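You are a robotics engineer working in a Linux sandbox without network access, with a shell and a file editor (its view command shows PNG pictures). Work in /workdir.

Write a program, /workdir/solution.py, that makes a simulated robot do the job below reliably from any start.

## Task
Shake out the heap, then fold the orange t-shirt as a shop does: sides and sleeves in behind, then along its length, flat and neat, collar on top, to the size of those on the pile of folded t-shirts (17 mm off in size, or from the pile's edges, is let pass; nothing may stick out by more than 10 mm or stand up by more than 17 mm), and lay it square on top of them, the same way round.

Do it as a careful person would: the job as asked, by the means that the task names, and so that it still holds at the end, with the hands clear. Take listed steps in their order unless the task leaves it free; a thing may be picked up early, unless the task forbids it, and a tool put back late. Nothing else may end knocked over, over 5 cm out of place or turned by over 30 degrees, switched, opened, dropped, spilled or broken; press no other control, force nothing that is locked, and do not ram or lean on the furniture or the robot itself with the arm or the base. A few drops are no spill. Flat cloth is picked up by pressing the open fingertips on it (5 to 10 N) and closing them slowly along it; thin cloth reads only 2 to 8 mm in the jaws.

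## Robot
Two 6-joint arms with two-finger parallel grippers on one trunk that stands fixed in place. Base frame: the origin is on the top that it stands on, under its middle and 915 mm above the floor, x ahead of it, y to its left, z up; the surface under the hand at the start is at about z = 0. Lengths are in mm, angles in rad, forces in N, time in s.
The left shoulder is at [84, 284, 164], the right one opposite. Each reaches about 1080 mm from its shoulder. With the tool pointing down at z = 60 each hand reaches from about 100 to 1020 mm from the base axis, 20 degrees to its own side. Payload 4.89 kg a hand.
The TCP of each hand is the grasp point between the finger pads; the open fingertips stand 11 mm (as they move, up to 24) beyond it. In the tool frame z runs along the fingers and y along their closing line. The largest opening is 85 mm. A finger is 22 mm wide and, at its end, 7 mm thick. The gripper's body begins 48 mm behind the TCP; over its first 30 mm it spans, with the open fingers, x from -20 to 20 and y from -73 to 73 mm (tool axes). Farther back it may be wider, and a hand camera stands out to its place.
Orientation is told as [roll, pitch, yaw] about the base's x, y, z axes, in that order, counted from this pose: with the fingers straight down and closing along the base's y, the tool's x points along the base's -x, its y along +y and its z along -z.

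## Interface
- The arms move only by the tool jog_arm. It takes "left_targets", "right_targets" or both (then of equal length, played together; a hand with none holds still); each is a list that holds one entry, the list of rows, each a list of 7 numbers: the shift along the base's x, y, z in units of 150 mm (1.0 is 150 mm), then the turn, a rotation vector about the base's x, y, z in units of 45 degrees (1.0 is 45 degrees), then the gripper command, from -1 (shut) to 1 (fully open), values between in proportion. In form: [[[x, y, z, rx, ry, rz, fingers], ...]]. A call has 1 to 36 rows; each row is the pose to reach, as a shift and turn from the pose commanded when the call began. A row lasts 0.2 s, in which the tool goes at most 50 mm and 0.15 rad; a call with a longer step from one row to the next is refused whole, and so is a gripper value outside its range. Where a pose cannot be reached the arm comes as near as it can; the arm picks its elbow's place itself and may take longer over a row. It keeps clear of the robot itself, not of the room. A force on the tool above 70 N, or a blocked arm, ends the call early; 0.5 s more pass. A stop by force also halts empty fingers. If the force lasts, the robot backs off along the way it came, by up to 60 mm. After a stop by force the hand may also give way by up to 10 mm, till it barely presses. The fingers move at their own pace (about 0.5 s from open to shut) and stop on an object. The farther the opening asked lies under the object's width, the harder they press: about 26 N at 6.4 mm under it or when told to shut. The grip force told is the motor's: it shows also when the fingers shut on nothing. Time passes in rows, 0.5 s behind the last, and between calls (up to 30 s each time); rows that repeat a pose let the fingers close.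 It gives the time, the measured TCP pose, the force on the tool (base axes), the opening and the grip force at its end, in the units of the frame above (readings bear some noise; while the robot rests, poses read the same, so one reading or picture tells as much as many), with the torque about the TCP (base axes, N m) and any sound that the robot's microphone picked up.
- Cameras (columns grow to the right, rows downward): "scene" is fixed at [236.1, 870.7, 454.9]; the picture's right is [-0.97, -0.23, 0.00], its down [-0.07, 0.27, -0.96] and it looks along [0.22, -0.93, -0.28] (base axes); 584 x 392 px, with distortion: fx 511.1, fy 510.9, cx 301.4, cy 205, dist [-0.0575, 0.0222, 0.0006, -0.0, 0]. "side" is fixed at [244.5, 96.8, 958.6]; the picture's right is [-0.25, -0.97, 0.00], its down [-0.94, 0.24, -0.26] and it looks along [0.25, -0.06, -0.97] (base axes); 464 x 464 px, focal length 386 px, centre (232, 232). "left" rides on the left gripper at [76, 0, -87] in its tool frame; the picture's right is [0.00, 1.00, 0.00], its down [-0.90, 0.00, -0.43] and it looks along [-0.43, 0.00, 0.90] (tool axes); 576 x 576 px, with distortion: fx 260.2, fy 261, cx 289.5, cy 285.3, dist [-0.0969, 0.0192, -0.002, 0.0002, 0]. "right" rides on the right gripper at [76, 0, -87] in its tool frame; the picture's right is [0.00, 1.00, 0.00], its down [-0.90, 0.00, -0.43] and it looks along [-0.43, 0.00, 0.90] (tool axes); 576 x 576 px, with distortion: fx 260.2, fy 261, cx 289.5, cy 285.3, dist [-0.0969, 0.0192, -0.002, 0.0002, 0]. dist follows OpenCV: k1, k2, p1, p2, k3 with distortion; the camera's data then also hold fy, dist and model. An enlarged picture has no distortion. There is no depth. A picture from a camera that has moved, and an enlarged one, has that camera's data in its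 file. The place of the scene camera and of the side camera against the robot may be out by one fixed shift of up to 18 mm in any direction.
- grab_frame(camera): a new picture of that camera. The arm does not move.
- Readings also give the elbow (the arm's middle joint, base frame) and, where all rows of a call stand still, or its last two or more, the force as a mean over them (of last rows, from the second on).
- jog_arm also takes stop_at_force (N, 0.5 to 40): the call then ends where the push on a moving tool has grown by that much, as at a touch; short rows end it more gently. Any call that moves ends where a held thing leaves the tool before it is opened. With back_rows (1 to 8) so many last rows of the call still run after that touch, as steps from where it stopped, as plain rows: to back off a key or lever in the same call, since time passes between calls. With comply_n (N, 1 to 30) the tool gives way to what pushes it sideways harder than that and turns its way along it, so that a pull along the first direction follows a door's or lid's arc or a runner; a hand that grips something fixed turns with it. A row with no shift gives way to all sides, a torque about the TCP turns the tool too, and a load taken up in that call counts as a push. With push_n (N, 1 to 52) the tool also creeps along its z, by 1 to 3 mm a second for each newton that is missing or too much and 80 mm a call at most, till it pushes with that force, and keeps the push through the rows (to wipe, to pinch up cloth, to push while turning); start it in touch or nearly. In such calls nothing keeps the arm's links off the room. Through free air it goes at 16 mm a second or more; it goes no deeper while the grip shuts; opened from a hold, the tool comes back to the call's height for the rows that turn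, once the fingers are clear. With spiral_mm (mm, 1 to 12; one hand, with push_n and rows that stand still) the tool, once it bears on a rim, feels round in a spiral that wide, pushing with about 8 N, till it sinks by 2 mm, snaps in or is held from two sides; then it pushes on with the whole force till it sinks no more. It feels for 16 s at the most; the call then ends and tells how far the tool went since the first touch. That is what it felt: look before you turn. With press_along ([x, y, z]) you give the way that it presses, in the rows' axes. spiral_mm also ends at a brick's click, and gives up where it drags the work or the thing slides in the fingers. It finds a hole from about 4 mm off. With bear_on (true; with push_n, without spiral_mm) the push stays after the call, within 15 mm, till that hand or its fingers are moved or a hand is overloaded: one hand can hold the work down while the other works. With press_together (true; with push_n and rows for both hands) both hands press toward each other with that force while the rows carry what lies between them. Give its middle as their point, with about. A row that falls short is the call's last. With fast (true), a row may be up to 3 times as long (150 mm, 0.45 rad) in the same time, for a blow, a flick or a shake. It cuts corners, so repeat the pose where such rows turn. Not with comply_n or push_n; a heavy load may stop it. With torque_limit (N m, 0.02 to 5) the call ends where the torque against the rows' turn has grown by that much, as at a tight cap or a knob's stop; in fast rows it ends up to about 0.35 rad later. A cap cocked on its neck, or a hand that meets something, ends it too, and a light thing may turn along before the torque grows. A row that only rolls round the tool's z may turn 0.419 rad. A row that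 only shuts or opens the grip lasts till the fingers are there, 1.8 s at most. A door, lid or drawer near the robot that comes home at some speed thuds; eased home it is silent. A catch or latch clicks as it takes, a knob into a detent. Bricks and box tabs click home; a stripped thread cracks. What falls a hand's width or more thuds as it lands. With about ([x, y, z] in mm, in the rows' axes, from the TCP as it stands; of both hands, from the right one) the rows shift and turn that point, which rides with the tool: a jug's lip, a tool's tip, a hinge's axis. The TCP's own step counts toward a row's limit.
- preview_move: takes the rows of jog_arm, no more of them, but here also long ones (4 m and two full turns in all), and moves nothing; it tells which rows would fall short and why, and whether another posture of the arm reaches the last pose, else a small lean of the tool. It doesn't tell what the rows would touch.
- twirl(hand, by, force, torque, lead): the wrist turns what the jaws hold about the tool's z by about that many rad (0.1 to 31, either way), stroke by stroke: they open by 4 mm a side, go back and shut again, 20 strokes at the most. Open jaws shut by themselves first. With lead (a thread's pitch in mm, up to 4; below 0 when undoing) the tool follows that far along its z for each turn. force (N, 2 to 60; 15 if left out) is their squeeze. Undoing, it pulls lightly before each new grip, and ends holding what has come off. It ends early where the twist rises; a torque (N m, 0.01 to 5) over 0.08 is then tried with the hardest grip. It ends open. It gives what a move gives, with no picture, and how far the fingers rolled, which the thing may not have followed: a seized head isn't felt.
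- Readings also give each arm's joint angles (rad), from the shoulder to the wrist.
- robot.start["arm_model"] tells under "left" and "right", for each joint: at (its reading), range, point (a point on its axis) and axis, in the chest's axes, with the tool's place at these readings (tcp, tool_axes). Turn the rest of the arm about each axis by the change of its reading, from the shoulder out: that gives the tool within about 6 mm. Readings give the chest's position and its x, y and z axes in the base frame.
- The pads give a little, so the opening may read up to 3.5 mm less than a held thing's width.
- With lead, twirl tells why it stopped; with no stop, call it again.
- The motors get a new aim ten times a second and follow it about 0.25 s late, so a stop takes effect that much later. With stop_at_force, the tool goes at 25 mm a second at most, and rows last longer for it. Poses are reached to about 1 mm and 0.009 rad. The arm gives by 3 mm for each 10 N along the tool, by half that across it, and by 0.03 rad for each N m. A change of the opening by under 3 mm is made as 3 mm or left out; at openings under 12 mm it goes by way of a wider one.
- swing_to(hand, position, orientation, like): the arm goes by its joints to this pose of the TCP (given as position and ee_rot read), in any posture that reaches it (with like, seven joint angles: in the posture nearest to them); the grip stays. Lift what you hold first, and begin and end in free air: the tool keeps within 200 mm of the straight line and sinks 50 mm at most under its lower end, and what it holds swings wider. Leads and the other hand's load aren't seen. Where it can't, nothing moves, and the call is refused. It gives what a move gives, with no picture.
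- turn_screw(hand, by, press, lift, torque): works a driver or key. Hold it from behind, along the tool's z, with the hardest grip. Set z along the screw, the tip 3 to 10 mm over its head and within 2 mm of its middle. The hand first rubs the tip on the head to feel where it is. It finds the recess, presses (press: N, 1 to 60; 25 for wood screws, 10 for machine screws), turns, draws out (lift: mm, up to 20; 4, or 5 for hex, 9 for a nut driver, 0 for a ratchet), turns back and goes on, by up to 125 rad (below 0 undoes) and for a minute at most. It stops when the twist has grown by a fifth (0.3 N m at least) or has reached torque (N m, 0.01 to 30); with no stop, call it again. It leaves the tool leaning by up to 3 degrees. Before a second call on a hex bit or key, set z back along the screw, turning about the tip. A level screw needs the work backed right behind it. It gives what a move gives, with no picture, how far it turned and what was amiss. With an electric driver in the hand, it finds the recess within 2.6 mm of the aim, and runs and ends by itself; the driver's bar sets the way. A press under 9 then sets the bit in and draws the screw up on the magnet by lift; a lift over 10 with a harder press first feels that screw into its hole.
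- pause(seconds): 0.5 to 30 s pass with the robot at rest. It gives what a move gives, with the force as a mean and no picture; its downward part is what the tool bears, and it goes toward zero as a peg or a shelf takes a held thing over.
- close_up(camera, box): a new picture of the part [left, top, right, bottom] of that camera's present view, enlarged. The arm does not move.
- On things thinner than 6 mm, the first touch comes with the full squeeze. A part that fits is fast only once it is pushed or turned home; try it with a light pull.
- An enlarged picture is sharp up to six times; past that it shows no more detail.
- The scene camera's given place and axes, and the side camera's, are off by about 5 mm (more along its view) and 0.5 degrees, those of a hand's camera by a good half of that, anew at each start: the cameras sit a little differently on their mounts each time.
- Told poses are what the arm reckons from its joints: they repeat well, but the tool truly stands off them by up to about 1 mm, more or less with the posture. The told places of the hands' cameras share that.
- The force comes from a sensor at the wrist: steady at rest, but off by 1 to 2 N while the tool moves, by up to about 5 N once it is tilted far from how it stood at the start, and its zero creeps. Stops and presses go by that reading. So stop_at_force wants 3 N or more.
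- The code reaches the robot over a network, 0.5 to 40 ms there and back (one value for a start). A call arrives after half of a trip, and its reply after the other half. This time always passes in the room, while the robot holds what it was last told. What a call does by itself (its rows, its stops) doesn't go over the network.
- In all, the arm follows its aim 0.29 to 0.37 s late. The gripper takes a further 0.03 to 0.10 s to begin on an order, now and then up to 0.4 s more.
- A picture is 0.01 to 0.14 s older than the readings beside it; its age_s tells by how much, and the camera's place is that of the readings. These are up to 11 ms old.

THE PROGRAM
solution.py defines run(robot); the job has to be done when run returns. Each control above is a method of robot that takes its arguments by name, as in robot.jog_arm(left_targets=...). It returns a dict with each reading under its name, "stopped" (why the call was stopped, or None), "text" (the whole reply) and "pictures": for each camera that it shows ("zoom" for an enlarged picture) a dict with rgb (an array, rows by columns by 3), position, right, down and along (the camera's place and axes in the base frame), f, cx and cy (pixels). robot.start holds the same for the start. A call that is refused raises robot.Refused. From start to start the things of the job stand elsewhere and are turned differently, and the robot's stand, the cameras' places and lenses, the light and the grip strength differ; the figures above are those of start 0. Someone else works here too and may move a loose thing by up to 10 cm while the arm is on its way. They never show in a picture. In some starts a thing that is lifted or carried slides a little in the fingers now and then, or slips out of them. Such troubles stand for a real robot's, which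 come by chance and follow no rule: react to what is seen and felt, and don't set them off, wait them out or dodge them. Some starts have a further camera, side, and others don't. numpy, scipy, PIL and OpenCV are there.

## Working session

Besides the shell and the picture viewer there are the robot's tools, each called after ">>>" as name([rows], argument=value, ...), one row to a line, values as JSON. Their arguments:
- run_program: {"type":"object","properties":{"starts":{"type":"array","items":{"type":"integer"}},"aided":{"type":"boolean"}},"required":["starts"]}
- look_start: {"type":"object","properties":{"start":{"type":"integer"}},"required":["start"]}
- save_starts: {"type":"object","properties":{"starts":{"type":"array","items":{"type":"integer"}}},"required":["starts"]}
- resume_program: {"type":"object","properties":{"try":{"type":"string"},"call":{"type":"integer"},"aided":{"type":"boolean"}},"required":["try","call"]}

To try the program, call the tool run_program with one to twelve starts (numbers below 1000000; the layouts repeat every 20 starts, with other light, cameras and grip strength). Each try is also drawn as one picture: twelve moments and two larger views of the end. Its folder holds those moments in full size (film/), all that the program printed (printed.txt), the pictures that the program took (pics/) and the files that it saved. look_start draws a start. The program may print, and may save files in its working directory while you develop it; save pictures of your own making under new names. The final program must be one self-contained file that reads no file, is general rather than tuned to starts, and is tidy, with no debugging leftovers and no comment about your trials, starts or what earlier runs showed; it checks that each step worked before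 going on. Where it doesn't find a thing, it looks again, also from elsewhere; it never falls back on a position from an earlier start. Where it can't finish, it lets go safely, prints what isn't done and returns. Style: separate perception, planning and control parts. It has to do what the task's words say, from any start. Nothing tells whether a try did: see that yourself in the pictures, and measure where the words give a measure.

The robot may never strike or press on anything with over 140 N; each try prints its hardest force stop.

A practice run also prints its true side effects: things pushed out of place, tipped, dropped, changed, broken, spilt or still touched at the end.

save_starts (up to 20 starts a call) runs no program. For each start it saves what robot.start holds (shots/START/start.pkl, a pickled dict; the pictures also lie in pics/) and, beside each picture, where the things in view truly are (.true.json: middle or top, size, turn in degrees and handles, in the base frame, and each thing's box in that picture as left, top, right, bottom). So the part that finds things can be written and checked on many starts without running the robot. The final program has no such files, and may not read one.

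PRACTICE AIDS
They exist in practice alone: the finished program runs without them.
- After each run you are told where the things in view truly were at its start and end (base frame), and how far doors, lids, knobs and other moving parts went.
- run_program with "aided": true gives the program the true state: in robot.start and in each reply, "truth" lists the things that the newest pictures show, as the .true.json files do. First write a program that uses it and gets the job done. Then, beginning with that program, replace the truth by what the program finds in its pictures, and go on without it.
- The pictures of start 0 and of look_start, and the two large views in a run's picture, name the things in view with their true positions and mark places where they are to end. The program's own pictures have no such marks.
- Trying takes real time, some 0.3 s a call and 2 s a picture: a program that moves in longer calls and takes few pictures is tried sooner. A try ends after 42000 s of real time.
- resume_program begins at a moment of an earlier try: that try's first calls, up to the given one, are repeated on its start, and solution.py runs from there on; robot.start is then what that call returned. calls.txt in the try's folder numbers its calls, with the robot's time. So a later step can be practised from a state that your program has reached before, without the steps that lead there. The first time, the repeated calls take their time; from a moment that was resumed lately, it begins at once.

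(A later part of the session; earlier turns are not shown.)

```bash
cd /workdir && cat dev/hooks.py dev/cfg.py build.sh && cat dev/mock.py
```

```text
import os, time, pickle
_T0 = time.time()
def log(*a):
    with open("log.txt", "a") as f: print(*a, file=f)
def _start():
    import re
    m = re.search(r"start(\d+)", os.getcwd())
    return int(m[1]) if m else 0
START = _start()
TRUTH = {}
def truth_of(r):
    t = r.get("truth")
    if t:
        for o in (t["things"] if isinstance(t, dict) else t): TRUTH[o["name"]] = o
def say(rig, tag=""):
    r = rig.reply
    log(f"[{tag}] t={r['clock']:.1f} real={time.time()-_T0:.0f}", *[f"{h[0].upper()} {np.round(r[h + '_position']).astype(int).tolist()} F{r[h + '_ft_force']} w{r[h + '_width']}" for h in HANDS])
def tell():
    o = TRUTH.get("orange t-shirt")
    if o: log("    truth", np.array(o["own_corners"]).astype(int).tolist(), "neck", o["neck"], "open", o["lies_open"], "top", o["top_z"], "hull", np.array(o["corners"]).astype(int).tolist())
class Spy:
    def __init__(s, robot): s._r, s.n = robot, 0; truth_of(robot.start)
    def __getattr__(s, k):
        v = getattr(s._r, k)
        if k in ("start", "Refused"): return v
        def f(**kw):
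            s.n += 1
            if time.time() - _T0 > LIMIT: raise TimeoutError('dev limit')
            r = v(**kw); truth_of(r)
            bad = [l for l in r["text"].splitlines() if "reach" in l or "sound" in l or "short" in l]
            bad = [b for b in bad if "every row is in reach" not in b]
            if r.get("stopped") or bad: log("    !!", s.n, k[:7], r.get('clock'), (r.get("stopped") or "")[:150], *[b[:170] for b in bad])
            return r
        return f
def zoom(rig, cam, point, half, name):
    pic = rig.robot.start["pictures"].get(cam) if cam in ("scene", "side") else None
    pic = pic or rig.robot.grab_frame(camera=cam)["pictures"][cam]
    u, v = project(pic, np.array(point, float)); r = half * pic["f"] / np.linalg.norm(np.array(point) - pic["position"])
    H, W = pic["rgb"].shape[:2]
    box = [int(max(0, u - r)), int(max(0, v - r)), int(min(W, u + r)), int(min(H, v + r))]
    try: cv2.imwrite(name + ".png", rig.robot.close_up(camera=cam, box=box)["pictures"]["zoom"]["rgb"][:, :, ::-1])
    except rig.robot.Refused as e: log("zoom refused", e)
_N = [0]
def snap(o, lay=None, marks=(), text="", rings=()):
    _N[0] += 1
    im = cv2.resize(o.rgb[:, :, ::-1], None, fx=1.5, fy=1.5, interpolation=cv2.INTER_CUBIC)
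    px = lambda P: tuple(np.rint((o.grid.cells(np.asarray(P, float))[::-1] + 0.5) * 1.5 - 0.5).astype(int).tolist())
    for p in o.edge[::2]: cv2.circle(im, px(p), 0, (255, 255, 255), -1)
    if lay is not None:
        for u, p in zip(EDGE[::2], lay.place(EDGE)[::2]): cv2.circle(im, px(p), 1, (255, 0, 0) if u[1] < -430 else (0, 160, 0) if u[1] > -45 else (0, 0, 0), -1)
    for p in marks: cv2.circle(im, px(p), 5, (0, 255, 255), 1)
    for b in rings: cv2.polylines(im, [np.array([px(b.at(a * b.length / 2, s * b.width / 2)) for a, s in ((1, 1), (1, -1), (-1, -1), (-1, 1))])], True, (255, 255, 0), 1)
    text = f"s{START} v{_N[0]} {text}"
    cv2.putText(im, text, (4, im.shape[0] - 8), 0, 0.6, (0, 0, 0), 3); cv2.putText(im, text, (4, im.shape[0] - 8), 0, 0.6, (0, 255, 255), 1)
    cv2.imwrite(f"v{_N[0]:02d}.png", im); log(f"  v{_N[0]}", text); tell()
def load_pic(path):
    import json
    p = json.load(open(path[:-4] + ".json")); p["rgb"] = cv2.imread(path)[:, :, ::-1].copy()
    return p


def wrap_fn(owner, name, before=None, after=None):
    old = owner[name] if isinstance(owner, dict) else getattr(owner, name)
    def new(*a, **k):
        if before: before(*a, **k)
        r = old(*a, **k)
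        if after: after(r, *a, **k)
        return r
    if isinstance(owner, dict): owner[name] = new
    else: setattr(owner, name, new)
LAST = dict(o=None, lay=None, text="", stage=0, n=0, pats=0, redo=0)
def _outline(r, o, pictures, grid, z=3.0, bridge=0): o.rgb = grid.colours(pictures[-1], z); LAST.update(o=o, lay=None, text="")
wrap_fn(Outline, "__init__", after=_outline)
def _lay(lay, o, *a):
    off = abs(o.depth(lay.flat(EDGE)))
    LAST.update(lay=lay, text=f"m{lay.matched:.0f} b{off[BODY_EDGE].max():.0f} f{o.shows_front:d}")
wrap_fn(globals(), "read_lay", after=_lay)
def _side(o, lay, side, half):
    LAST.update(lay=lay, text=LAST["text"] + f" side {side} {half:.0f}")
    log("    sides", *[[round(sd * lay.own(o.rim(lay.flat((0, v)), sd * lay.across))[0]) for v in np.arange(-415, -50, 70)] for sd in (1, -1)])
wrap_fn(globals(), "side_folds", before=_side)
def _widths(o, b): return [round(float((o.rim(b.at(a * b.length), b.left) - o.rim(b.at(a * b.length), -b.left)) @ b.left)) for a in np.linspace(-0.45, 0.35, 6)]
def _strip(o, b, length): LAST.update(text=f"strip {b.width:.0f} x {b.length:.0f} r{ragged(o, b):.0f}", rings=[b]); log("    widths", _widths(o, b))
wrap_fn(globals(), "length_folds", before=_strip)
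def _shape(job, o, b, pile, off=0):
    text = f"{b.width:.0f} x {b.length:.0f} r{ragged(o, b):.0f} d{shoulder_drop(o, b):.0f}"
    if o.grid is BESIDE:
        snap(o, None, [], f"laid {text} o{overhangs(o, pile).round().astype(int).tolist()} {np.degrees(heading(b.up) - heading(pile.up)):.0f}".replace(", ", ","), [b, pile]); log("    piles", piles()); say(job.rig, "laid")
        LAST["o"] = None
        if LAST["redo"]: LAST["redo"] -= 1; raise Setback("forced redo")
    else:
        snap(o, None, [], "packet " + text, [b]); LAST["o"] = None
wrap_fn(Job, "check_shape", before=_shape)
def _chosen(plan, job, groups):
    body = job.body
    if plan is None: log("    no plan"); return
    LAST.update(stage=0); t = type(plan).__name__
    if isinstance(plan, Pat): return
    if isinstance(plan, Relay): t = f"h{plan.hang:.0f} {np.degrees(plan.spin):.0f} {plan.drag.round().astype(int)}"
    if isinstance(plan, Carry): log("    leans", [np.degrees(np.r_[plan.path[k]["left"][4:6], plan.path[k]["right"][4:6]]).round().astype(int).tolist() for k in (4, 7, 11, -1)], "hang", round(plan.hang), "open", [round(g.opening) for g in plan.grips.values()], plan.grips["left"].slants)
    log("    room", round(body.room(plan)), {h: round(np.degrees(g.yaw)) for h, g in plan.grips.items()})
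    if LAST["o"] is not None and not isinstance(plan, Carry): snap(LAST["o"], LAST["lay"], [g.anchor for g in plan.grips.values()], LAST["text"] + " " + t, LAST.pop("rings", ()))
wrap_fn(Job, "choose", after=_chosen)
wrap_fn(Rig, "reaches", after=lambda ok, *a: ok or log("    preview refuses"))
def _relief(r, rel, pictures, block, base):
    LAST["n"] += 1; im = cv2.applyColorMap(np.clip(100 + rel.rise * 8, 0, 255).astype(np.uint8), cv2.COLORMAP_TURBO); im[rel.rise == 0] //= 2
    cv2.putText(im, f"s{START} rise {rel.rise.max():.0f} T{TRUTH.get('orange t-shirt', {}).get('top_z')}", (2, 12), 0, 0.42, (255, 255, 255))
    cv2.imwrite(f"relief{LAST['n']:02d}.png", np.vstack([rel.grid.colours(pictures[2], base + 20)[:, :, ::-1], im])); log("    relief", LAST["n"], "rise", rel.rise.max()); tell()
wrap_fn(Relief, "__init__", after=_relief)
wrap_fn(Hands, "pat", after=lambda r, job, plan: log("    pat", plan.down["left"].round(1).tolist(), job.rig.reply["clock"]))
wrap_fn(Setback, "__init__", before=lambda s, *a: log("SETBACK", *a))
wrap_fn(Job, "pinch", after=lambda r, job, *a: say(job.rig, "pinched"))
wrap_fn(Job, "touch_down", after=lambda r, job, *a: any(r.values()) and log("    lifts", r))
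wrap_fn(Grip, "firmer", before=lambda g: log("SETBACK-retry grip"))
def _near(r, pic, grid, spot, out):
    LAST["n"] += 1; im = pic["rgb"][:, :, ::-1].copy(); b = Block(spot, out, 0, 0)
    cv2.polylines(im, [project(pic, np.array([[*b.at(a, s), 3] for a, s in ((35, 35), (35, -35), (-60, -35), (-60, 35))])).astype(np.int32)], True, (0, 0, 255) if r else (0, 255, 0), 2)
    cv2.imwrite(f"near{LAST['n']:02d}.png", im); log("SETBACK-near" if r else "    clear", LAST["n"]); tell()
wrap_fn(globals(), "cloth_near", after=_near)
def _stage(r, job, plan, *a):
    LAST["stage"] += 1; say(job.rig, "hold")
wrap_fn(Job, "run_stage", after=_stage)
def _pile(p, job):
    log("pile", p.middle.round(), np.degrees(heading(p.up)).round(1), round(p.width), round(p.length), p.top, piles())
def piles(): return [(o["centre"], o["yaw"] + 90, o["tilt"]) for k, o in TRUTH.items() if k.startswith("folded")]
wrap_fn(Job, "find_pile", after=_pile)
_run = run
def run(robot):
    try: _run(Spy(robot)); log("END")
    except Exception:
        import traceback
        log(traceback.format_exc()); print("error")


LIMIT = 11500
#!/bin/sh
cd /workdir
if [ "$1" = final ]; then cat src/*.py > solution.py; else cat src/*.py dev/hooks.py dev/cfg.py $2 > solution.py; fi
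python3 -c "compile(open('/workdir/solution.py').read(),'s','exec')" && wc -l solution.py
# dry run without physics: the drawn shirt follows the plans ideally.  usage: mock.py start [angle] [front]
import sys,os,pickle,numpy as np,cv2,json,glob,time
S=int(sys.argv[1]); D=f'/tmp/mock_start{S}'
os.makedirs(D,exist_ok=True); os.chdir(D); os.system(f'rm -f {D}/*')
exec(compile(open('/workdir/solution.py').read(),'solution.py','exec'))
Rot=Rotation
st=pickle.load(open(f'/workdir/shots/{S%20}/start.pkl','rb'))
for cam in ('side','scene','left'):
    b=[o for o in json.load(open(f'/workdir/shots/{S%20}/pics/000_{cam}.true.json'))['things'] if 'blue' in o['name']]
    if b: break
PILE=Block(np.array(b[0]['centre'][:2]),turn(np.radians(b[0]['yaw']+90))[:,0],178,220)
FINE=np.array([(u,v) for u in np.arange(-258,259,2.) for v in np.arange(-438,3,2.) if cv2.pointPolygonTest(PATTERN.astype(np.float32),(u,v),False)>=0])
INK=(abs(FINE[:,0])<60)&(abs(FINE[:,1]+172)<40)
W=dict(P=(FINE-[0,-218])*[0.35,0.45]+[345,80],front=False,n=0)
def render(pos):
    im=np.zeros((800,1400,3),np.uint8); im[:]=(220,170,110)
    def px(P,z): k=(pos[2]-0)/(pos[2]-z); P=(P-pos[:2])*k; return np.stack([700-P[:,1],400-P[:,0]],1).astype(np.int32)
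    cv2.fillPoly(im,[px(np.array([PILE.at(a,s) for a,s in ((-110,89),(-110,-89),(90,-89),(110,-50),(98,0),(110,50),(90,89))]),32)],(95,110,130))
    for p in px(W['P'],W.get('z',3)): cv2.circle(im,tuple(p.tolist()),2,(200,90,35),-1)
    if W['front']:
        for p in px(W['P'][INK],3): cv2.circle(im,tuple(p.tolist()),2,(60,70,80),-1)
    return dict(rgb=im,position=pos,right=np.array([0,-1,0.]),down=np.array([-1,0,0.]),along=np.array([0,0,-1.]),f=pos[2],cx=700,cy=400)
class R:
    class Refused(Exception): pass
    def __init__(s): s.start=st; s.r=dict(st,text='',stopped=None); s.n=0
    def jog_arm(s,left_targets=None,right_targets=None,fast=False,stop_at_force=None,**kw):
        s.n+=1; r=dict(s.r,stopped='touch' if stop_at_force==3 else None)
        for h,t in (('left',left_targets),('right',right_targets)):
            if t is None: continue
            a=np.vstack([np.zeros(7),t[0]]); assert len(a)<=37 and np.isfinite(a).all() and abs(a[:,6]).max()<=1
            assert np.linalg.norm(np.diff(a[:,:3],axis=0),axis=1).max()*150<=(150 if fast else 50),('long',s.n)
            q=Rot.from_rotvec(a[:,3:6]*np.pi/4); assert (q[1:]*q[:-1].inv()).magnitude().max()<=(0.45 if fast else 0.15),('turn',s.n)
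            p=np.array(r[h+'_position'])+a[-1,:3]*150
            if stop_at_force==3 and p[2]<66: p[2]=66
            r[h+'_position']=list(p); r[h+'_ee_rot']=list((q[-1]*Rot.from_euler('xyz',r[h+'_ee_rot'])).as_euler('xyz')); r[h+'_width']=max(2,(a[-1,6]+1)*42.5); n=len(a)-1
        r['clock']+=n*0.2+0.5; s.r=r; return r
    def preview_move(s,**k): assert len(k['left_targets'][0])<=36; return dict(s.r,text='fine')
    def close_up(s,camera,box): return dict(s.r,pictures={'zoom':render(np.array(s.r[camera+'_position'])+[0,0,87])})
    def pause(s,seconds): s.r=dict(s.r,stopped=None); return s.r
    def grab_frame(s,camera): return dict(s.r,pictures={camera:render(np.array(s.r.get(camera+'_position',[300,300,900.]))+[0,0,87])})
def effect(r,self,plan,*a):
    if isinstance(plan,Carry) and LAST['stage']==1: W['Q']=W['P']; W['P']=W['P']-[150,0]
    if LAST['stage']!=len(list(plan.stages())): return
    if isinstance(plan,Carry): W['P']=W['Q']
    if isinstance(plan,Dangle): W['z']=3
    if isinstance(plan,Dangle): W['P']=np.c_[330+FINE[:,0]*0.25,plan.end[1]+SIDE[plan.hand]*(FINE[:,1]*1.1+20)]
    elif isinstance(plan,Relay):
        if plan.stroke or plan.hang!=320:
            hem=plan.hang>410; up=plan.drag*(-1 if hem else 1); v=-416 if hem else plan.hang-436
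            over=(turn(plan.spin)@plan.grips['left'].out)@plan.drag<0
            W['P']=plan.end+np.outer(FINE[:,1]-v,up)+np.outer(FINE[:,0],-normal(up)); W['front']=bool(W['front'])!=bool(over)
        else:
            l=Lay(np.radians(float(sys.argv[2])) if len(sys.argv)>2 else -2.2,(0,0)); l.shift=np.array([310,40])-l.flat((0,-215))+np.array([0,0])
            W['P']=Lay(l.angle,l.shift,((-AHEAD,-255),) ).place(FINE); W['front']=len(sys.argv)>3
    elif isinstance(plan,Fold):
        plan.level=plan.through@plan.out; W['P']=W['P']-np.clip(2*(W['P']@plan.out-plan.level+5),0,None)[:,None]*plan.out+np.clip(W['P']@plan.out-plan.level+5,0,10)[:,None]*plan.out
    else:
        d=W['P']-plan.packet.middle; W['P']=PILE.middle+np.outer(d@plan.packet.up,PILE.up)+np.outer(d@plan.packet.left,PILE.left); W['z']=47
wrap_fn(Job,'run_stage',after=effect)
def _bump(r,rel,*a):
    W['n']+=1
    if W['n']<3: rel.rise[200:210,180:190]=12; rel.rise[80:90,100:110]=9
wrap_fn(Relief,'__init__',after=_bump)
r=R(); t=time.time(); run(r); print('clock',round(r.r['clock']),'calls',r.n,'cpu',round(time.time()-t))
os.system(r"grep -v '^\[' log.txt | grep -v '!!' | cut -c1-170")
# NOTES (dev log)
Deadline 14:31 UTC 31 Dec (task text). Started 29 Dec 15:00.
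```

```bash
cd /workdir && cat dev/ov.sh dev/vm.py dev/replan.py dev/states.py dev/why.py && ls runs | tail -30
```

```text
#!/bin/sh
# overview of a batch: ov.sh RUN
for d in /workdir/runs/$1_start*; do echo "== ${d##*start}: $(head -1 $d/log.txt | cut -c1-100)"; grep -E '^  v|SETBACK|no plan|Traceback' $d/log.txt | cut -c1-90 | sed 's/^ *v[0-9]* s[0-9]* //' | tr '\n' '|' | cut -c1-${2:-700}; echo; done
# vm.py out cols scale run start:v1,v2,...   (montage of cropped v pictures)
import sys,cv2,numpy as np,glob
out,cols,scale,run=sys.argv[1],int(sys.argv[2]),float(sys.argv[3]),sys.argv[4]
ims=[]
for a in sys.argv[5:]:
    s,_,v=a.partition(':'); fs=sorted(glob.glob(f'/workdir/runs/{run}_start{s}/v*.png'))
    if v:
        sel=[]
        for p in v.split(','):
            if '-' in p[1:]: lo,hi=p.split('-'); sel+=fs[int(lo)-1:int(hi)]
            else: sel.append(fs[int(p)-1] if int(p)>0 else fs[int(p)])
        fs=sel
    for f in fs:
        im=cv2.imread(f)
        if im.shape[1]==600:
            txt=im[-26:,:480].copy(); im=im[:,45:525].copy(); im[-26:]=txt
        im=cv2.resize(im,(int(480*scale),int(438*scale)),interpolation=cv2.INTER_AREA); ims.append(im)
while len(ims)%cols: ims.append(np.zeros_like(ims[0]))
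cv2.imwrite(out,np.vstack([np.hstack(ims[i:i+cols]) for i in range(0,len(ims),cols)]))
exec(open('/workdir/dev/pileviews.py').read())
import re
def setup(run,S,k=1):
    body=load(S%20); PP=pile_pairs(run,S); n,P=PP[k]; pile=find_pile(P,BESIDE); pile.top=42.0
    body.avoid('b',things_round(pile,P,BESIDE)); LL=[(k,p) for k,p in looks(run,S) if k<int(n)]
    o0=Outline(LL[0][1],COUNTER); body.avoid('c',things_on(AROUND,LL[0][1],o0))
    os_=Outline(LL[-2][1],COUNTER,6.0); strip=box_round(os_.points,-AHEAD); hem=hem_line(os_,strip)
    o=Outline(LL[-1][1],COUNTER,13.0); packet=box_round(o.filled(),-strip.up)
    return body,o,packet,hem,pile
def pairs(body,leg):
    P={h:body.arms[h].shape(leg[h])[0] for h in HANDS}
    return np.array([[gaps(P['left'][a:a+1],Arm.RADII[a:a+1],P['right'][b:b+1],Arm.RADII[b:b+1]) for b in range(11)] for a in range(11)])
def low(G,n=3): return [(tuple(map(int,np.unravel_index(k,G.shape))),round(G.ravel()[k])) for k in np.argsort(G.ravel())[:n]]
# replan on the looks of earlier runs: states.py run start...
import sys,glob,json,os
exec(open('/tmp/sol.py').read()); exec(open('/workdir/dev/why.py').read())
def load_pic(path):
    p = json.load(open(path[:-4] + ".json")); p["rgb"] = cv2.imread(path)[:, :, ::-1].copy(); return p
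def looks(run,S):
    for f in sorted(glob.glob(f'/workdir/runs/{run}_start{S}/pics/*_left.png')):
        n=int(os.path.basename(f)[:3]); g=f.replace(f'{n:03d}_left',f'{n+1:03d}_right')
        if os.path.exists(g):
            a,b=load_pic(f),load_pic(g)
            if a['position'][2]>540 and b['position'][2]>540: yield n,[a,b]
if __name__=='__main__':
  for S in map(int,sys.argv[2:]):
    body=load(S%20); out=[]
    for n,P in looks(sys.argv[1],S):
        o=Outline(P,COUNTER)
        if o.area<88000 and o.area>45000 and n>90: continue
        lay=read_lay(o) if o.area>45000 else None
        if lay is None or lay.matched<=550: out.append('-'); continue
        p=next(body.safe(flattening_relays(o,lay)),None)
        out.append(f"m{lay.matched:.0f}:"+("NONE" if p is None else f"h{p.hang:.0f},{np.degrees(p.spin):.0f},{'x' if abs(p.drag[0])>.7 else '+y' if p.drag[1]>0 else '-y'},r{body.room(p):.0f}"))
    print(S,*out,flush=True)
# helpers for offline plan analysis: exec after solution.py
import pickle,os,inspect
def load(S=6):
    st=pickle.load(open(f'/workdir/shots/{S}/start.pkl','rb')); return Body(st)
_src=open('/workdir/src/c_arms.py').read()
_a=_src[_src.index('class Arm:'):_src.index('def route')].replace('class Arm:','class Arm2:').replace('room = min(self.upper','room = (self.upper')
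exec(_a)
NAMES='far near axis roll slope wrist2 self post table ahead things'.split()
def why(body,plan):
    legs=[{h:l[h] for h in HANDS if h in l} for l in plan.legs()]; path=route(legs[0],legs,90.0); best=(1e9,)
    for i in range(len(path['left'])):
        P={}
        for h in HANDS:
            P[h],r=Arm2.shape(body.arms[h],path[h][i]); k=int(np.argmin(r))
            best=min(best,(round(min(r[k],999)),f"{h} {NAMES[k]} row {i}/{len(path[h])} {path[h][i][:3].round()} yaw {np.degrees(path[h][i][3]):.0f}"))
        g=apart(P['left'],P['right'])-5
        if g<best[0]:
            ij=min((gaps(P['left'][a:a+1],Arm.RADII[a:a+1],P['right'][b:b+1],Arm.RADII[b:b+1]),a,b) for a in range(11) for b in range(11))[1:]
            best=(round(g),f"arms {ij} row {i}/{len(path[h])} {path['left'][i][:3].round()} {path['right'][i][:3].round()}")
    return best
class Ideal:
    def __init__(s,lay,front=False): s.lay,s.shows_front=lay,front
    def depth(s,P):
        P=np.asarray(P,float); return np.array([cv2.pointPolygonTest(PATTERN.astype(np.float32),tuple(map(float,p)),True) for p in s.lay.own(P.reshape(-1,2))]).reshape(P.shape[:-1])
    rim=Outline.rim
def lay_at(angle,middle):
    l=Lay(angle-np.pi/2,(0,0)); l.shift=np.array(middle,float)-l.flat((0,-LENGTH/2)); return l
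017_start28
018_start8
019_start20
019_start22
019_start23
019_start25
019_start27
019_start31
019_start32
019_start34
019_start36
019_start37
019_start38
019_start39
020_start6
021_start6
022_start6
023_start6
024_start41
024_start44
024_start46
024_start48
024_start49
024_start50
024_start51
024_start53
024_start55
024_start56
024_start58
024_start59
```

```bash
cd /workdir && sh dev/ov.sh 024 1500
```

```text
== 41: pile [311. 588.] 23.7 189 232 32.0 [([306.0, 584.0, 31.0], 23.0, 0), ([302.0, 539.0, 10.0], 3.0, 0)]
v1  Dangle|v2  h320 -2 [-1  0]|v3 m654 b197 f0 h394 124 [0 1]|v4 m954 b10 f0 h416 98 [1 0]|v5 m1374 b9 f0 side 1 89 Fold|v6  side -1 91 Fold|v7 strip 178 x 436 r4 Fold|v8 packet 180 x 222 r2 d10|v9 laid 184 x 225 r3 d11 o[8,-18,1,2] 3|SETBACK the shirt is short of the pile's edge by 18 mm|SETBACK the shirt is not in view|v10  Dangle|v11 m318 b163 f0 Dangle|v12  Dangle|v13  h320 4 [-1  0]|v14 m306 b108 f0 Dangle|v15  h320 -8 [-1  0]|    no plan|v16 m396 b147 f1 Dangle|v17  h320 -3 [-1  0]|v18 m756 b157 f0 h380 33 [0 1]|v19 m894 b24 f0 h416 97 [1 0]|v20 m1158 b8 f0 h416 2 [1 0]|v21 m1170 b7 f0 h416 1 [1 0]|v22 m936 b14 f0 h416 0 [1 0]|v23 m900 b15 f0 h416 -0 [1 0]|v24 m1044 b11 f0 h416 -0 [1 0]|v25 m990 b16 f0 h380 81 [0 1]|v26 m1206 b17 f1 h416 -85 [1 0]|v27 m966 b27 f0 h416 1 [1 0]|v28 m1242 b9 f0 side 1 89 Fold|v29  side -1 90 Fold|v30 strip 180 x 440 r8 Fold|v31 packet 184 x 224 r2 d16|v32 laid 181 x 219 r4 d11 o[5,-22,-3,12] 7|SETBACK the shirt is short of the pile's edge by 22 mm|SETBACK the shirt is not in view|v33  Dangle|v34 m294 b208 f1 Dangle|v35  h320 3 [-1  0]|v36 m288 b161 f0 Dangle|v37  h320 7 [-1  0]|v38 m366 b183 f1 Dangle|Traceback (most recent call last):|

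== 44: pile [278. 534.] -12.3 189 228 40.0 [([284.0, 533.0, 31.0], -13.0, 0), ([283.0, 525.0, 10.0], -15.0,
v1  Dangle|v2  h320 8 [-1  0]|    no plan|v3 m426 b173 f0 Dangle|v4  h320 7 [-1  0]|v5 m606 b173 f0 h416 -30 [1 0]|v6 m1314 b4 f1 h416 72 [0 1]|v7 m1236 b6 f1 h416 106 [1 0]|v8 m1326 b9 f0 side 1 89 Fold|v9  side -1 84 Fold|v10 strip 187 x 444 r7 Fold|v11 packet 199 x 221 r3 d20|v12 laid 206 x 214 r2 d21 o[-4,-13,11,12] 1|SETBACK the width is off by 17 mm|SETBACK the shirt is not in view|v13  Dangle|v14  Dangle|v15  Dangle|v16  h320 2 [-1  0]|v17 m714 b155 f0 h416 6 [1 0]|v18 m1362 b5 f0 side 1 89 Fold|v19  side -1 93 Fold|v20 strip 172 x 438 r8 Fold|v21 packet 180 x 222 r4 d18|v22 laid 185 x 227 r5 d23 o[-3,-1,2,0] 0|v23 laid 184 x 228 r2 d15 o[-4,2,2,-1] -2|

== 46: pile [273. 502.] 0.2 188 229 32.0 [([270.0, 503.0, 31.0], 1.0, 0), ([272.0, 498.0, 10.0], -1.0, 0)]
v1  Dangle|v2  h320 9 [-1  0]|v3 m324 b167 f0 Dangle|v4  h320 1 [-1  0]|v5 m648 b193 f0 h389 -54 [0 1]|v6 m936 b29 f1 h416 -92 [1 0]|v7 m444 b44 f0 h389 75 [0 1]|v8 m606 b58 f1 h380 -0 [0 1]|v9 m810 b42 f1 h416 -88 [1 0]|v10 m816 b20 f0 h380 84 [0 1]|v11 m672 b26 f1 h416 -84 [1 0]|v12 m1008 b21 f0 h416 -4 [1 0]|v13 m918 b21 f0 h416 -2 [1 0]|v14 m720 b40 f0 h394 88 [0 1]|v15 m486 b46 f1 h416 -80 [1 0]|v16 m690 b31 f0 Dangle|v17  h320 -3 [-1  0]|v18 m534 b163 f0 h416 60 [1 0]|    no plan|v19 m450 b57 f0 Dangle|v20  h320 20 [-1  0]|v21 m576 b179 f1 h380 43 [0 1]|v22 m780 b23 f1 h380 -4 [0 1]|v23 m858 b15 f1 h416 -82 [1 0]|v24 m858 b16 f0 h389 80 [0 1]|v25 m594 b33 f1 h389 -13 [0 1]|SETBACK out of reach|SETBACK the shirt is not in view|v26 m636 b47 f1 h416 -84 [1 0]|v27 m534 b38 f0 h380 81 [0 1]|    no plan|v28 m552 b53 f1 Dangle|v29  h320 5 [-1  0]|SETBACK the shirt does not lie flat|v30 m720 b155 f1 h389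 30 [0 1]|v31 m522 b51 f1 h380 -1 [0 1]|v32 m948 b17 f1 h416 -81 [1 0]|v33 m852 b15 f0 h380 85 [0 1]|v34 m828 b42 f1 h380 3 [0 1]|v35 m978 b15 f1 h416 -87 [1 0]|v36 m888 b26 f0 h416 3 [1 0]|Traceback (most recent call last):|

== 48: pile [360. 616.] -6.3 183 234 32.0 [([360.0, 621.0, 26.0], -4.0, 7), ([266.0, 514.0, 10.0], -5.0, 0)
v1  Dangle|v2  h320 -1 [-1  0]|v3 m528 b191 f0 h389 -54 [0 1]|v4 m828 b26 f1 h416 -84 [1 0]|v5 m924 b19 f0 h416 -4 [1 0]|v6 m972 b12 f0 h416 -0 [1 0]|v7 m1230 b12 f0 side 1 86 Fold|v8  side -1 88 Fold|v9 strip 179 x 445 r5 Fold|v10 packet 188 x 224 r4 d18|v11 laid 171 x 146 r47 d14 o[-12,-70,6,-17] 6|SETBACK the length is off by 90 mm|SETBACK the shirt is not in view|v12  Dangle|v13 m324 b159 f0 Dangle|v14  h320 4 [-1  0]|v15 m702 b143 f1 h416 132 [0 1]|v16 m894 b10 f1 h416 107 [1 0]|v17 m1098 b8 f0 h416 1 [1 0]|v18 m1164 b7 f0 h416 0 [1 0]|v19 m1206 b8 f0 side 1 86 Fold|v20  side -1 87 Fold|v21 strip 174 x 440 r10 Fold|v22 packet 181 x 223 r2 d12|    no plan|SETBACK the arms cannot reach the shirt|v23  Dangle|v24  Dangle|v25  h320 2 [-1  0]|v26 m342 b177 f0 Dangle|v27  h320 -1 [-1  0]|v28 m822 b132 f0 h416 1 [1 0]|v29 m1206 b7 f1 h416 73 [0 1]|v30 m1434 b7 f1 h416 107 [1 0]|v31 m924 b16 f0 h416 0 [1 0]|v32 m1284 b6 f0 side 1 86 Fold|v33  side -1 86 Fold|v34 strip 182 x 441 r12 Fold|v35 packet 186 x 226 r2 d13|    no plan|SETBACK the arms cannot reach the shirt|v36  Dangle|v37  h320 -7 [-1  0]|v38 m264 b164 f1 Dangle|v39  h320 -6 [-1  0]|v40 m810 b184 f0 h380 -52 [0 1]|Traceback (most recent call last):|

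== 49: pile [294. 508.] -4.6 187 228 32.0 [([291.0, 510.0, 31.0], -6.0, 0), ([292.0, 500.0, 10.0], -7.0, 0)
v1  Dangle|v2  h320 7 [-1  0]|v3 m948 b112 f0 h416 3 [1 0]|v4 m1086 b11 f0 h416 2 [1 0]|v5 m1224 b7 f0 side 1 88 Fold|v6  side -1 90 Fold|v7 strip 172 x 435 r2 Fold|v8 packet 176 x 228 r1 d13|v9 laid 178 x 231 r3 d14 o[-4,8,6,-8] -2|v10 laid 177 x 230 r4 d13 o[-5,6,7,-10] -2|

== 50: pile [305. 502.] 4.9 187 226 32.0 [([304.0, 499.0, 31.0], 4.0, 0), ([309.0, 497.0, 10.0], 3.0, 0)]
v1  Dangle|v2  h320 7 [-1  0]|v3 m780 b145 f0 h416 2 [1 0]|v4 m1158 b9 f0 h416 -1 [1 0]|v5 m1176 b7 f0 h416 -1 [1 0]|v6 m1314 b7 f0 side 1 88 Fold|v7  side -1 86 Fold|v8 strip 176 x 444 r5 Fold|v9 packet 179 x 227 r2 d14|v10 laid 179 x 219 r1 d10 o[-6,-4,-2,-4] 0|v11 laid 177 x 221 r2 d11 o[-6,-2,-3,-5] 0|

== 51: pile [285. 501.] -9.1 188 230 28.0 [([283.0, 502.0, 31.0], -10.0, 0), ([284.0, 491.0, 10.0], -11.0, 
v1  Dangle|v2  h320 13 [-1  0]|    no plan|v3 m966 b120 f0 Dangle|v4  h320 -3 [-1  0]|v5 m1020 b183 f0 h380 44 [0 1]|v6 m1248 b10 f0 h380 -0 [0 1]|v7 m1296 b11 f0 h416 97 [1 0]|v8 m1350 b12 f0 side 1 88 Fold|v9  side -1 91 Fold|v10 strip 178 x 435 r5 Fold|v11 packet 183 x 225 r2 d8|v12 laid 186 x 224 r2 d10 o[-1,-6,0,3] -1|v13 laid 185 x 225 r3 d9 o[-1,-5,-1,4] -2|

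== 53: pile [293. 526.] -15.1 190 232 32.0 [([296.0, 527.0, 31.0], -16.0, 0), ([295.0, 521.0, 10.0], -18.0,
v1  Dangle|v2  h320 10 [-1  0]|v3 m762 b162 f0 h416 -4 [1 0]|v4 m1104 b10 f0 h416 1 [1 0]|v5 m1434 b7 f0 side 1 89 Fold|v6  side -1 89 Fold|v7 strip 185 x 440 r7 Fold|v8 packet 190 x 222 r0 d9|SETBACK the arms have no room for a move|v9  Dangle|v10  h320 9 [-1  0]|v11 m648 b141 f0 h416 -51 [1 0]|v12 m1218 b7 f1 h416 72 [0 1]|v13 m1230 b12 f1 h416 107 [1 0]|v14 m900 b21 f0 h416 -0 [1 0]|v15 m1038 b10 f0 h416 1 [1 0]|v16 m1110 b10 f0 h416 -2 [1 0]|v17 m1200 b4 f0 side 1 89 Fold|v18  side -1 91 Fold|v19 strip 184 x 440 r10 Fold|v20 packet 188 x 220 r6 d9|v21 laid 192 x 226 r2 d14 o[-7,-4,4,2] 0|v22 laid 190 x 229 r1 d14 o[-7,0,5,1] 2|

== 55: pile [307. 526.] -0.0 188 230 28.0 [([305.0, 526.0, 31.0], -2.0, 0), ([306.0, 520.0, 10.0], -3.0, 0)
v1  Dangle|v2  h320 6 [-1  0]|v3 m870 b138 f0 h416 -2 [1 0]|v4 m1332 b5 f0 side 1 89 Fold|v5  side -1 93 Fold|v6 strip 174 x 436 r4 Fold|v7 packet 177 x 222 r3 d14|v8 laid 177 x 221 r3 d12 o[-1,-9,-5,-5] -1|v9 laid 176 x 220 r1 d13 o[-3,-7,-5,-5] -0|SETBACK the width is off by 12 mm|SETBACK the shirt is not in view|v10  Dangle|v11 m288 b184 f0 Dangle|v12  h320 -7 [-1  0]|v13 m360 b149 f0 Dangle|v14  h320 -5 [-1  0]|v15 m474 b146 f0 h416 67 [1 0]|v16 m528 b55 f0 h389 74 [0 1]|v17 m426 b53 f1 h389 7 [0 1]|v18 m486 b57 f1 h389 4 [0 1]|v19 m426 b53 f1 h416 -84 [1 0]|    no plan|v20 m570 b75 f0 Dangle|v21  h320 -0 [-1  0]|v22 m738 b159 f1 h380 -52 [0 1]|v23 m600 b64 f0 h389 20 [0 1]|v24 m1002 b49 f0 h394 -19 [0 1]|v25 m732 b97 f0 h394 2 [0 1]|v26 m708 b69 f0 h416 93 [1 0]|v27 m630 b76 f0 h389 78 [0 1]|v28 m306 b141 f1 Dangle|v29  h320 -5 [-1  0]|v30 m888 b169 f1 h394 33 [0 1]|v31 m816 b37 f1 h380 1 [0 1]|v32 m672 b44 f1 h416 -85 [1 0]|Traceback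 (most recent call last):|

== 56: pile [278. 534.] 23.2 189 232 32.0 [([275.0, 532.0, 31.0], 23.0, 0), ([279.0, 527.0, 10.0], 21.0, 0)
v1  Dangle|v2  h320 1 [-1  0]|v3 m612 b193 f0 h380 -57 [0 1]|v4 m1038 b26 f1 h416 -81 [1 0]|v5 m1068 b19 f0 h416 -4 [1 0]|v6 m792 b45 f0 h394 87 [0 1]|v7 m354 b49 f1 Dangle|v8  h320 12 [-1  0]|v9 m840 b176 f0 h380 43 [0 1]|v10 m1068 b28 f0 h416 93 [1 0]|v11 m1128 b12 f0 h416 1 [1 0]|v12 m1344 b9 f0 side 1 89 Fold|v13  side -1 87 Fold|v14 strip 183 x 444 r3 Fold|v15 packet 188 x 229 r6 d22|v16 laid 191 x 232 r4 d22 o[-5,0,8,4] -3|v17 laid 189 x 233 r4 d24 o[-3,2,7,2] -2|

== 58: pile [283. 509.] 14.0 189 230 28.0 [([285.0, 510.0, 31.0], 13.0, 0), ([290.0, 511.0, 10.0], 12.0, 0)
v1  Dangle|v2  h320 8 [-1  0]|v3 m984 b100 f0 h416 3 [1 0]|v4 m1290 b8 f0 side 1 89 Fold|v5  side -1 85 Fold|v6 strip 181 x 437 r8 Fold|v7 packet 189 x 220 r5 d11|v8 laid 192 x 220 r6 d8 o[-7,-2,2,11] 1|SETBACK the shirt sticks out over the pile by 11 mm|SETBACK the shirt is not in view|v9  Dangle|    no plan|v10 m384 b159 f1 Dangle|v11  h320 -0 [-1  0]|v12 m486 b191 f0 h394 18 [0 1]|v13 m594 b85 f0 h416 118 [1 0]|    no plan|SETBACK the arms cannot reach the shirt|    no plan|SETBACK the arms cannot reach the shirt|    no plan|SETBACK the arms cannot reach the shirt|    no plan|SETBACK the arms cannot reach the shirt|    no plan|SETBACK the arms cannot reach the shirt|

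== 59: pile [293. 524.] -24.4 189 231 28.0 [([294.0, 524.0, 31.0], -25.0, 0), ([292.0, 524.0, 10.0], -27.0,
v1  Dangle|v2  h320 -2 [-1  0]|v3 m924 b125 f0 h416 1 [1 0]|v4 m1380 b10 f1 h416 73 [0 1]|v5 m1356 b9 f1 h416 107 [1 0]|    no plan|v6 m804 b49 f0 Dangle|v7  h320 2 [-1  0]|v8 m570 b202 f0 h394 133 [0 1]|v9 m960 b63 f1 h380 -2 [0 1]|v10 m1170 b7 f1 h416 -84 [1 0]|v11 m1080 b11 f0 h416 -0 [1 0]|v12 m1302 b10 f0 side 1 89 Fold|v13  side -1 92 Fold|v14 strip 180 x 443 r4 Fold|v15 packet 192 x 220 r2 d14|SETBACK-near 1|v16 packet 197 x 218 r3 d13|SETBACK-near 2|v17 packet 196 x 216 r4 d13|SETBACK the length is off by 16 mm|v18  Dangle|v19  Dangle|v20  h320 -14 [-1  0]|    no plan|v21 m720 b146 f1 Dangle|v22  h320 13 [-1  0]|v23 m846 b180 f1 h380 48 [0 1]|v24 m1038 b11 f1 h416 -88 [1 0]|v25 m1116 b19 f0 h416 -0 [1 0]|v26 m1266 b7 f0 side 1 89 Fold|v27  side -1 88 Fold|v28 strip 178 x 445 r5 Fold|v29 packet 181 x 222 r4 d8|SETBACK the arms have no way to a place|SETBACK the shirt is not in view|v30  Dangle|v31  Dangle|v32  h320 -11 [-1  0]|v33 m612 b67 f1 h416 -108 [1 0]|v34 m1170 b23 f0 h416 -0 [1 0]|v35 m1146 b16 f0 h416 1 [1 0]|v36 m1428 b6 f0 side 1 89 Fold|v37  side -1 89 Fold|v38 strip 185 x 441 r7 Fold|Traceback (most recent call last):|
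```

```bash
cd /workdir && python3 dev/vm.py /tmp/m.png 5 0.66 024 49:3-7 48:4-8 46:4-8 55:4-8
```

```text
(no output)
```

View /tmp/m.png

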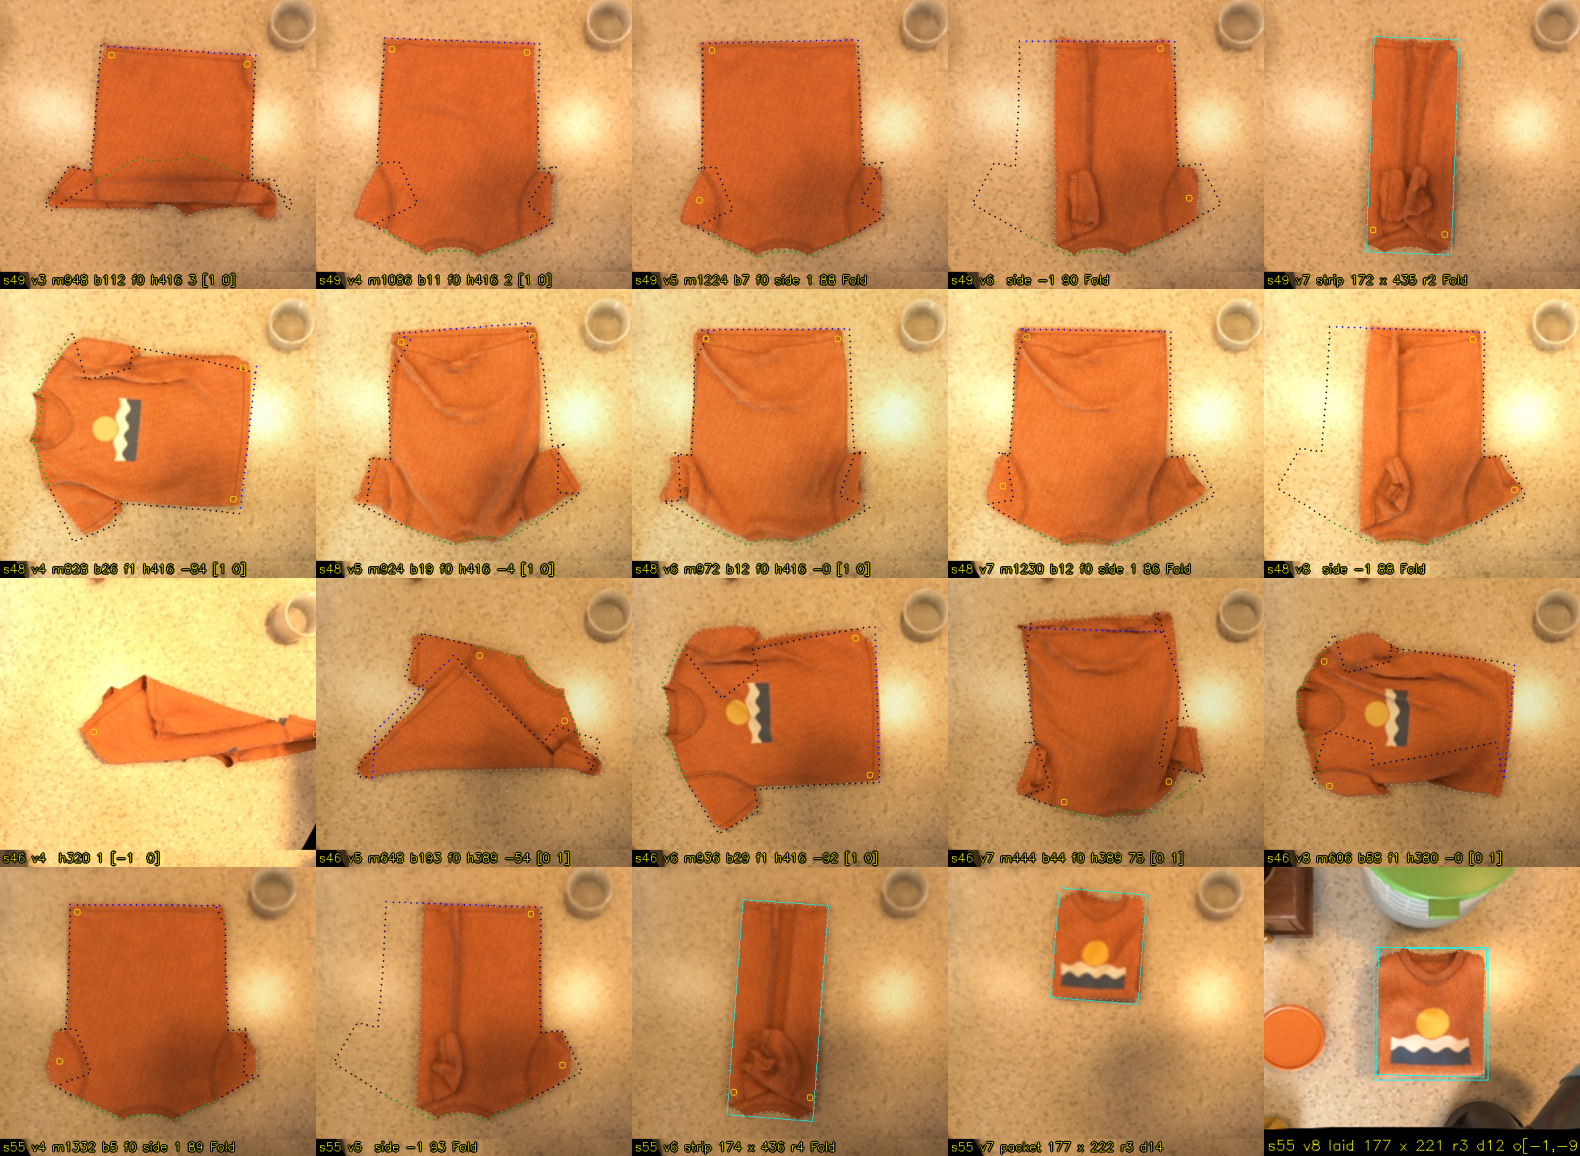

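```bash
cd /workdir && cat dev/ed.py && grep -n "class Grip" src/*.py && grep -n "^def \|^class " src/d_plan.py | head -60; cat dev/feasall.py dev/feas.py | head -80
```

```text
def sub(f, a, b):
    f = f if '/' in f else {'a':'src/a_base.py','b':'src/b_cam.py','c':'src/c_arms.py','d':'src/d_plan.py','e':'src/e_rig.py','f':'src/f_job.py','h':'dev/hooks.py'}[f]
    s=open(f).read(); assert s.count(a)==1,(f,a[:60],s.count(a)); open(f,'w').write(s.replace(a,b))
def between(f, a, b, new):
    f = f if '/' in f else {'a':'src/a_base.py','b':'src/b_cam.py','c':'src/c_arms.py','d':'src/d_plan.py','e':'src/e_rig.py','f':'src/f_job.py','h':'dev/hooks.py'}[f]
    s=open(f).read(); i=s.index(a); j=s.index(b,i+1) if b else len(s); open(f,'w').write(s[:i]+new+s[j:])
src/d_plan.py:13:class Grip:
5:def parked(hand):
9:def viewpoint(hand):
13:class Grip:
38:def with_yaws(grips, spin=0.0):
52:def let_fall(ends, opening, wipe=0.0):
61:class Plan:
80:class Dangle(Plan):
100:def reaching(hand, point, yaw):
106:class Relay(Plan):
145:def askew(between):
150:def tip_grip(outline, point):
154:def dangles(outline, skip):
162:def fetches(outline):
169:def first_relays(grips, held):
178:def hem_edges(outline, lay, bare):
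193:def shoulder_edges(outline, lay, sites, slack, bare):
203:def relays(lay, sites, edges, layouts):
219:def flattening_relays(outline, lay, done):
246:class Fold(Plan):
271:def side_folds(outline, lay, side, half_width):
280:def shoulder_corners(outline, block, inset=14.0):
292:def length_folds(outline, strip, length):
300:class Carry(Plan):
386:def carries(outline, packet, hem, pile, body):
399:class Pat(Plan):
411:def pats(spot, pile):
import sys; A=list(map(int,sys.argv[1:])) or range(20)
exec(open('/workdir/dev/feas.py').read())
import time
for S in A:
    t=time.time(); body,pile,p=feas(S); L=p.legs()
    lag=min(apart(body.arms['left'].shape(a['left'])[0],body.arms['right'].shape(b['right'])[0]) for x,y in zip(L,L[1:]) for a,b in ((x,y),(y,x)))
    print(S,pile.middle,round(np.degrees(heading(pile.up))),'room',round(body.room(p)),'lag',round(lag),'open',round(p.grips['left'].opening),[np.degrees(np.r_[p.path[k]["left"][4:6], p.path[k]["right"][4:6]]).round().astype(int).tolist() for k in (7,-1)],why(body,p)[1][:30],round(time.time()-t),flush=True)
exec(open('/workdir/dev/pileviews.py').read())
n,P=pile_pairs('017',28)[0]; T8=things_round(find_pile(P,BESIDE),P,BESIDE)
n,P=pile_pairs('016',0)[0]; T=np.vstack([T8,things_round(find_pile(P,BESIDE),P,BESIDE)])[::2]
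def true_pile(S):
    K={3:(285,518,-84),12:(303,535,-83),14:(259,518,-82),19:(294,524,-115)}
    if S in K: return Block(np.array(K[S][:2],float),turn(np.radians(K[S][2]+90))[:,0],189,229,42)
    for cam in ('side','scene','left'):
        try: b=[o for o in json.load(open(f'/workdir/shots/{S%20}/pics/000_{cam}.true.json'))['things'] if 'blue' in o['name']]
        except FileNotFoundError: continue
        if b: return Block(np.array(b[0]['centre'][:2]),turn(np.radians(b[0]['yaw']+90))[:,0],189,229,42)
class Box:
    def __init__(s,b): s.b=b
    def depth(s,P):
        al,asd=s.b.own(np.asarray(P,float)); return np.minimum(s.b.length/2-16-al,s.b.width/2-abs(asd))
    rim=Outline.rim
def feas(S,mid=(470,45),hem=570):
    body=load(S%20); body.avoid('x',T); pile=true_pile(S)
    if pile is None: return None
    packet=Block(np.array(mid,float),AHEAD,188,222); p=next(body.safe(carries(Box(packet),packet,np.array([hem,45.]),pile,body)),None)
    if p is None: p=next(next(carries(Box(packet),packet,np.array([hem,45.]),pile,body)))
    return body,pile,p
```

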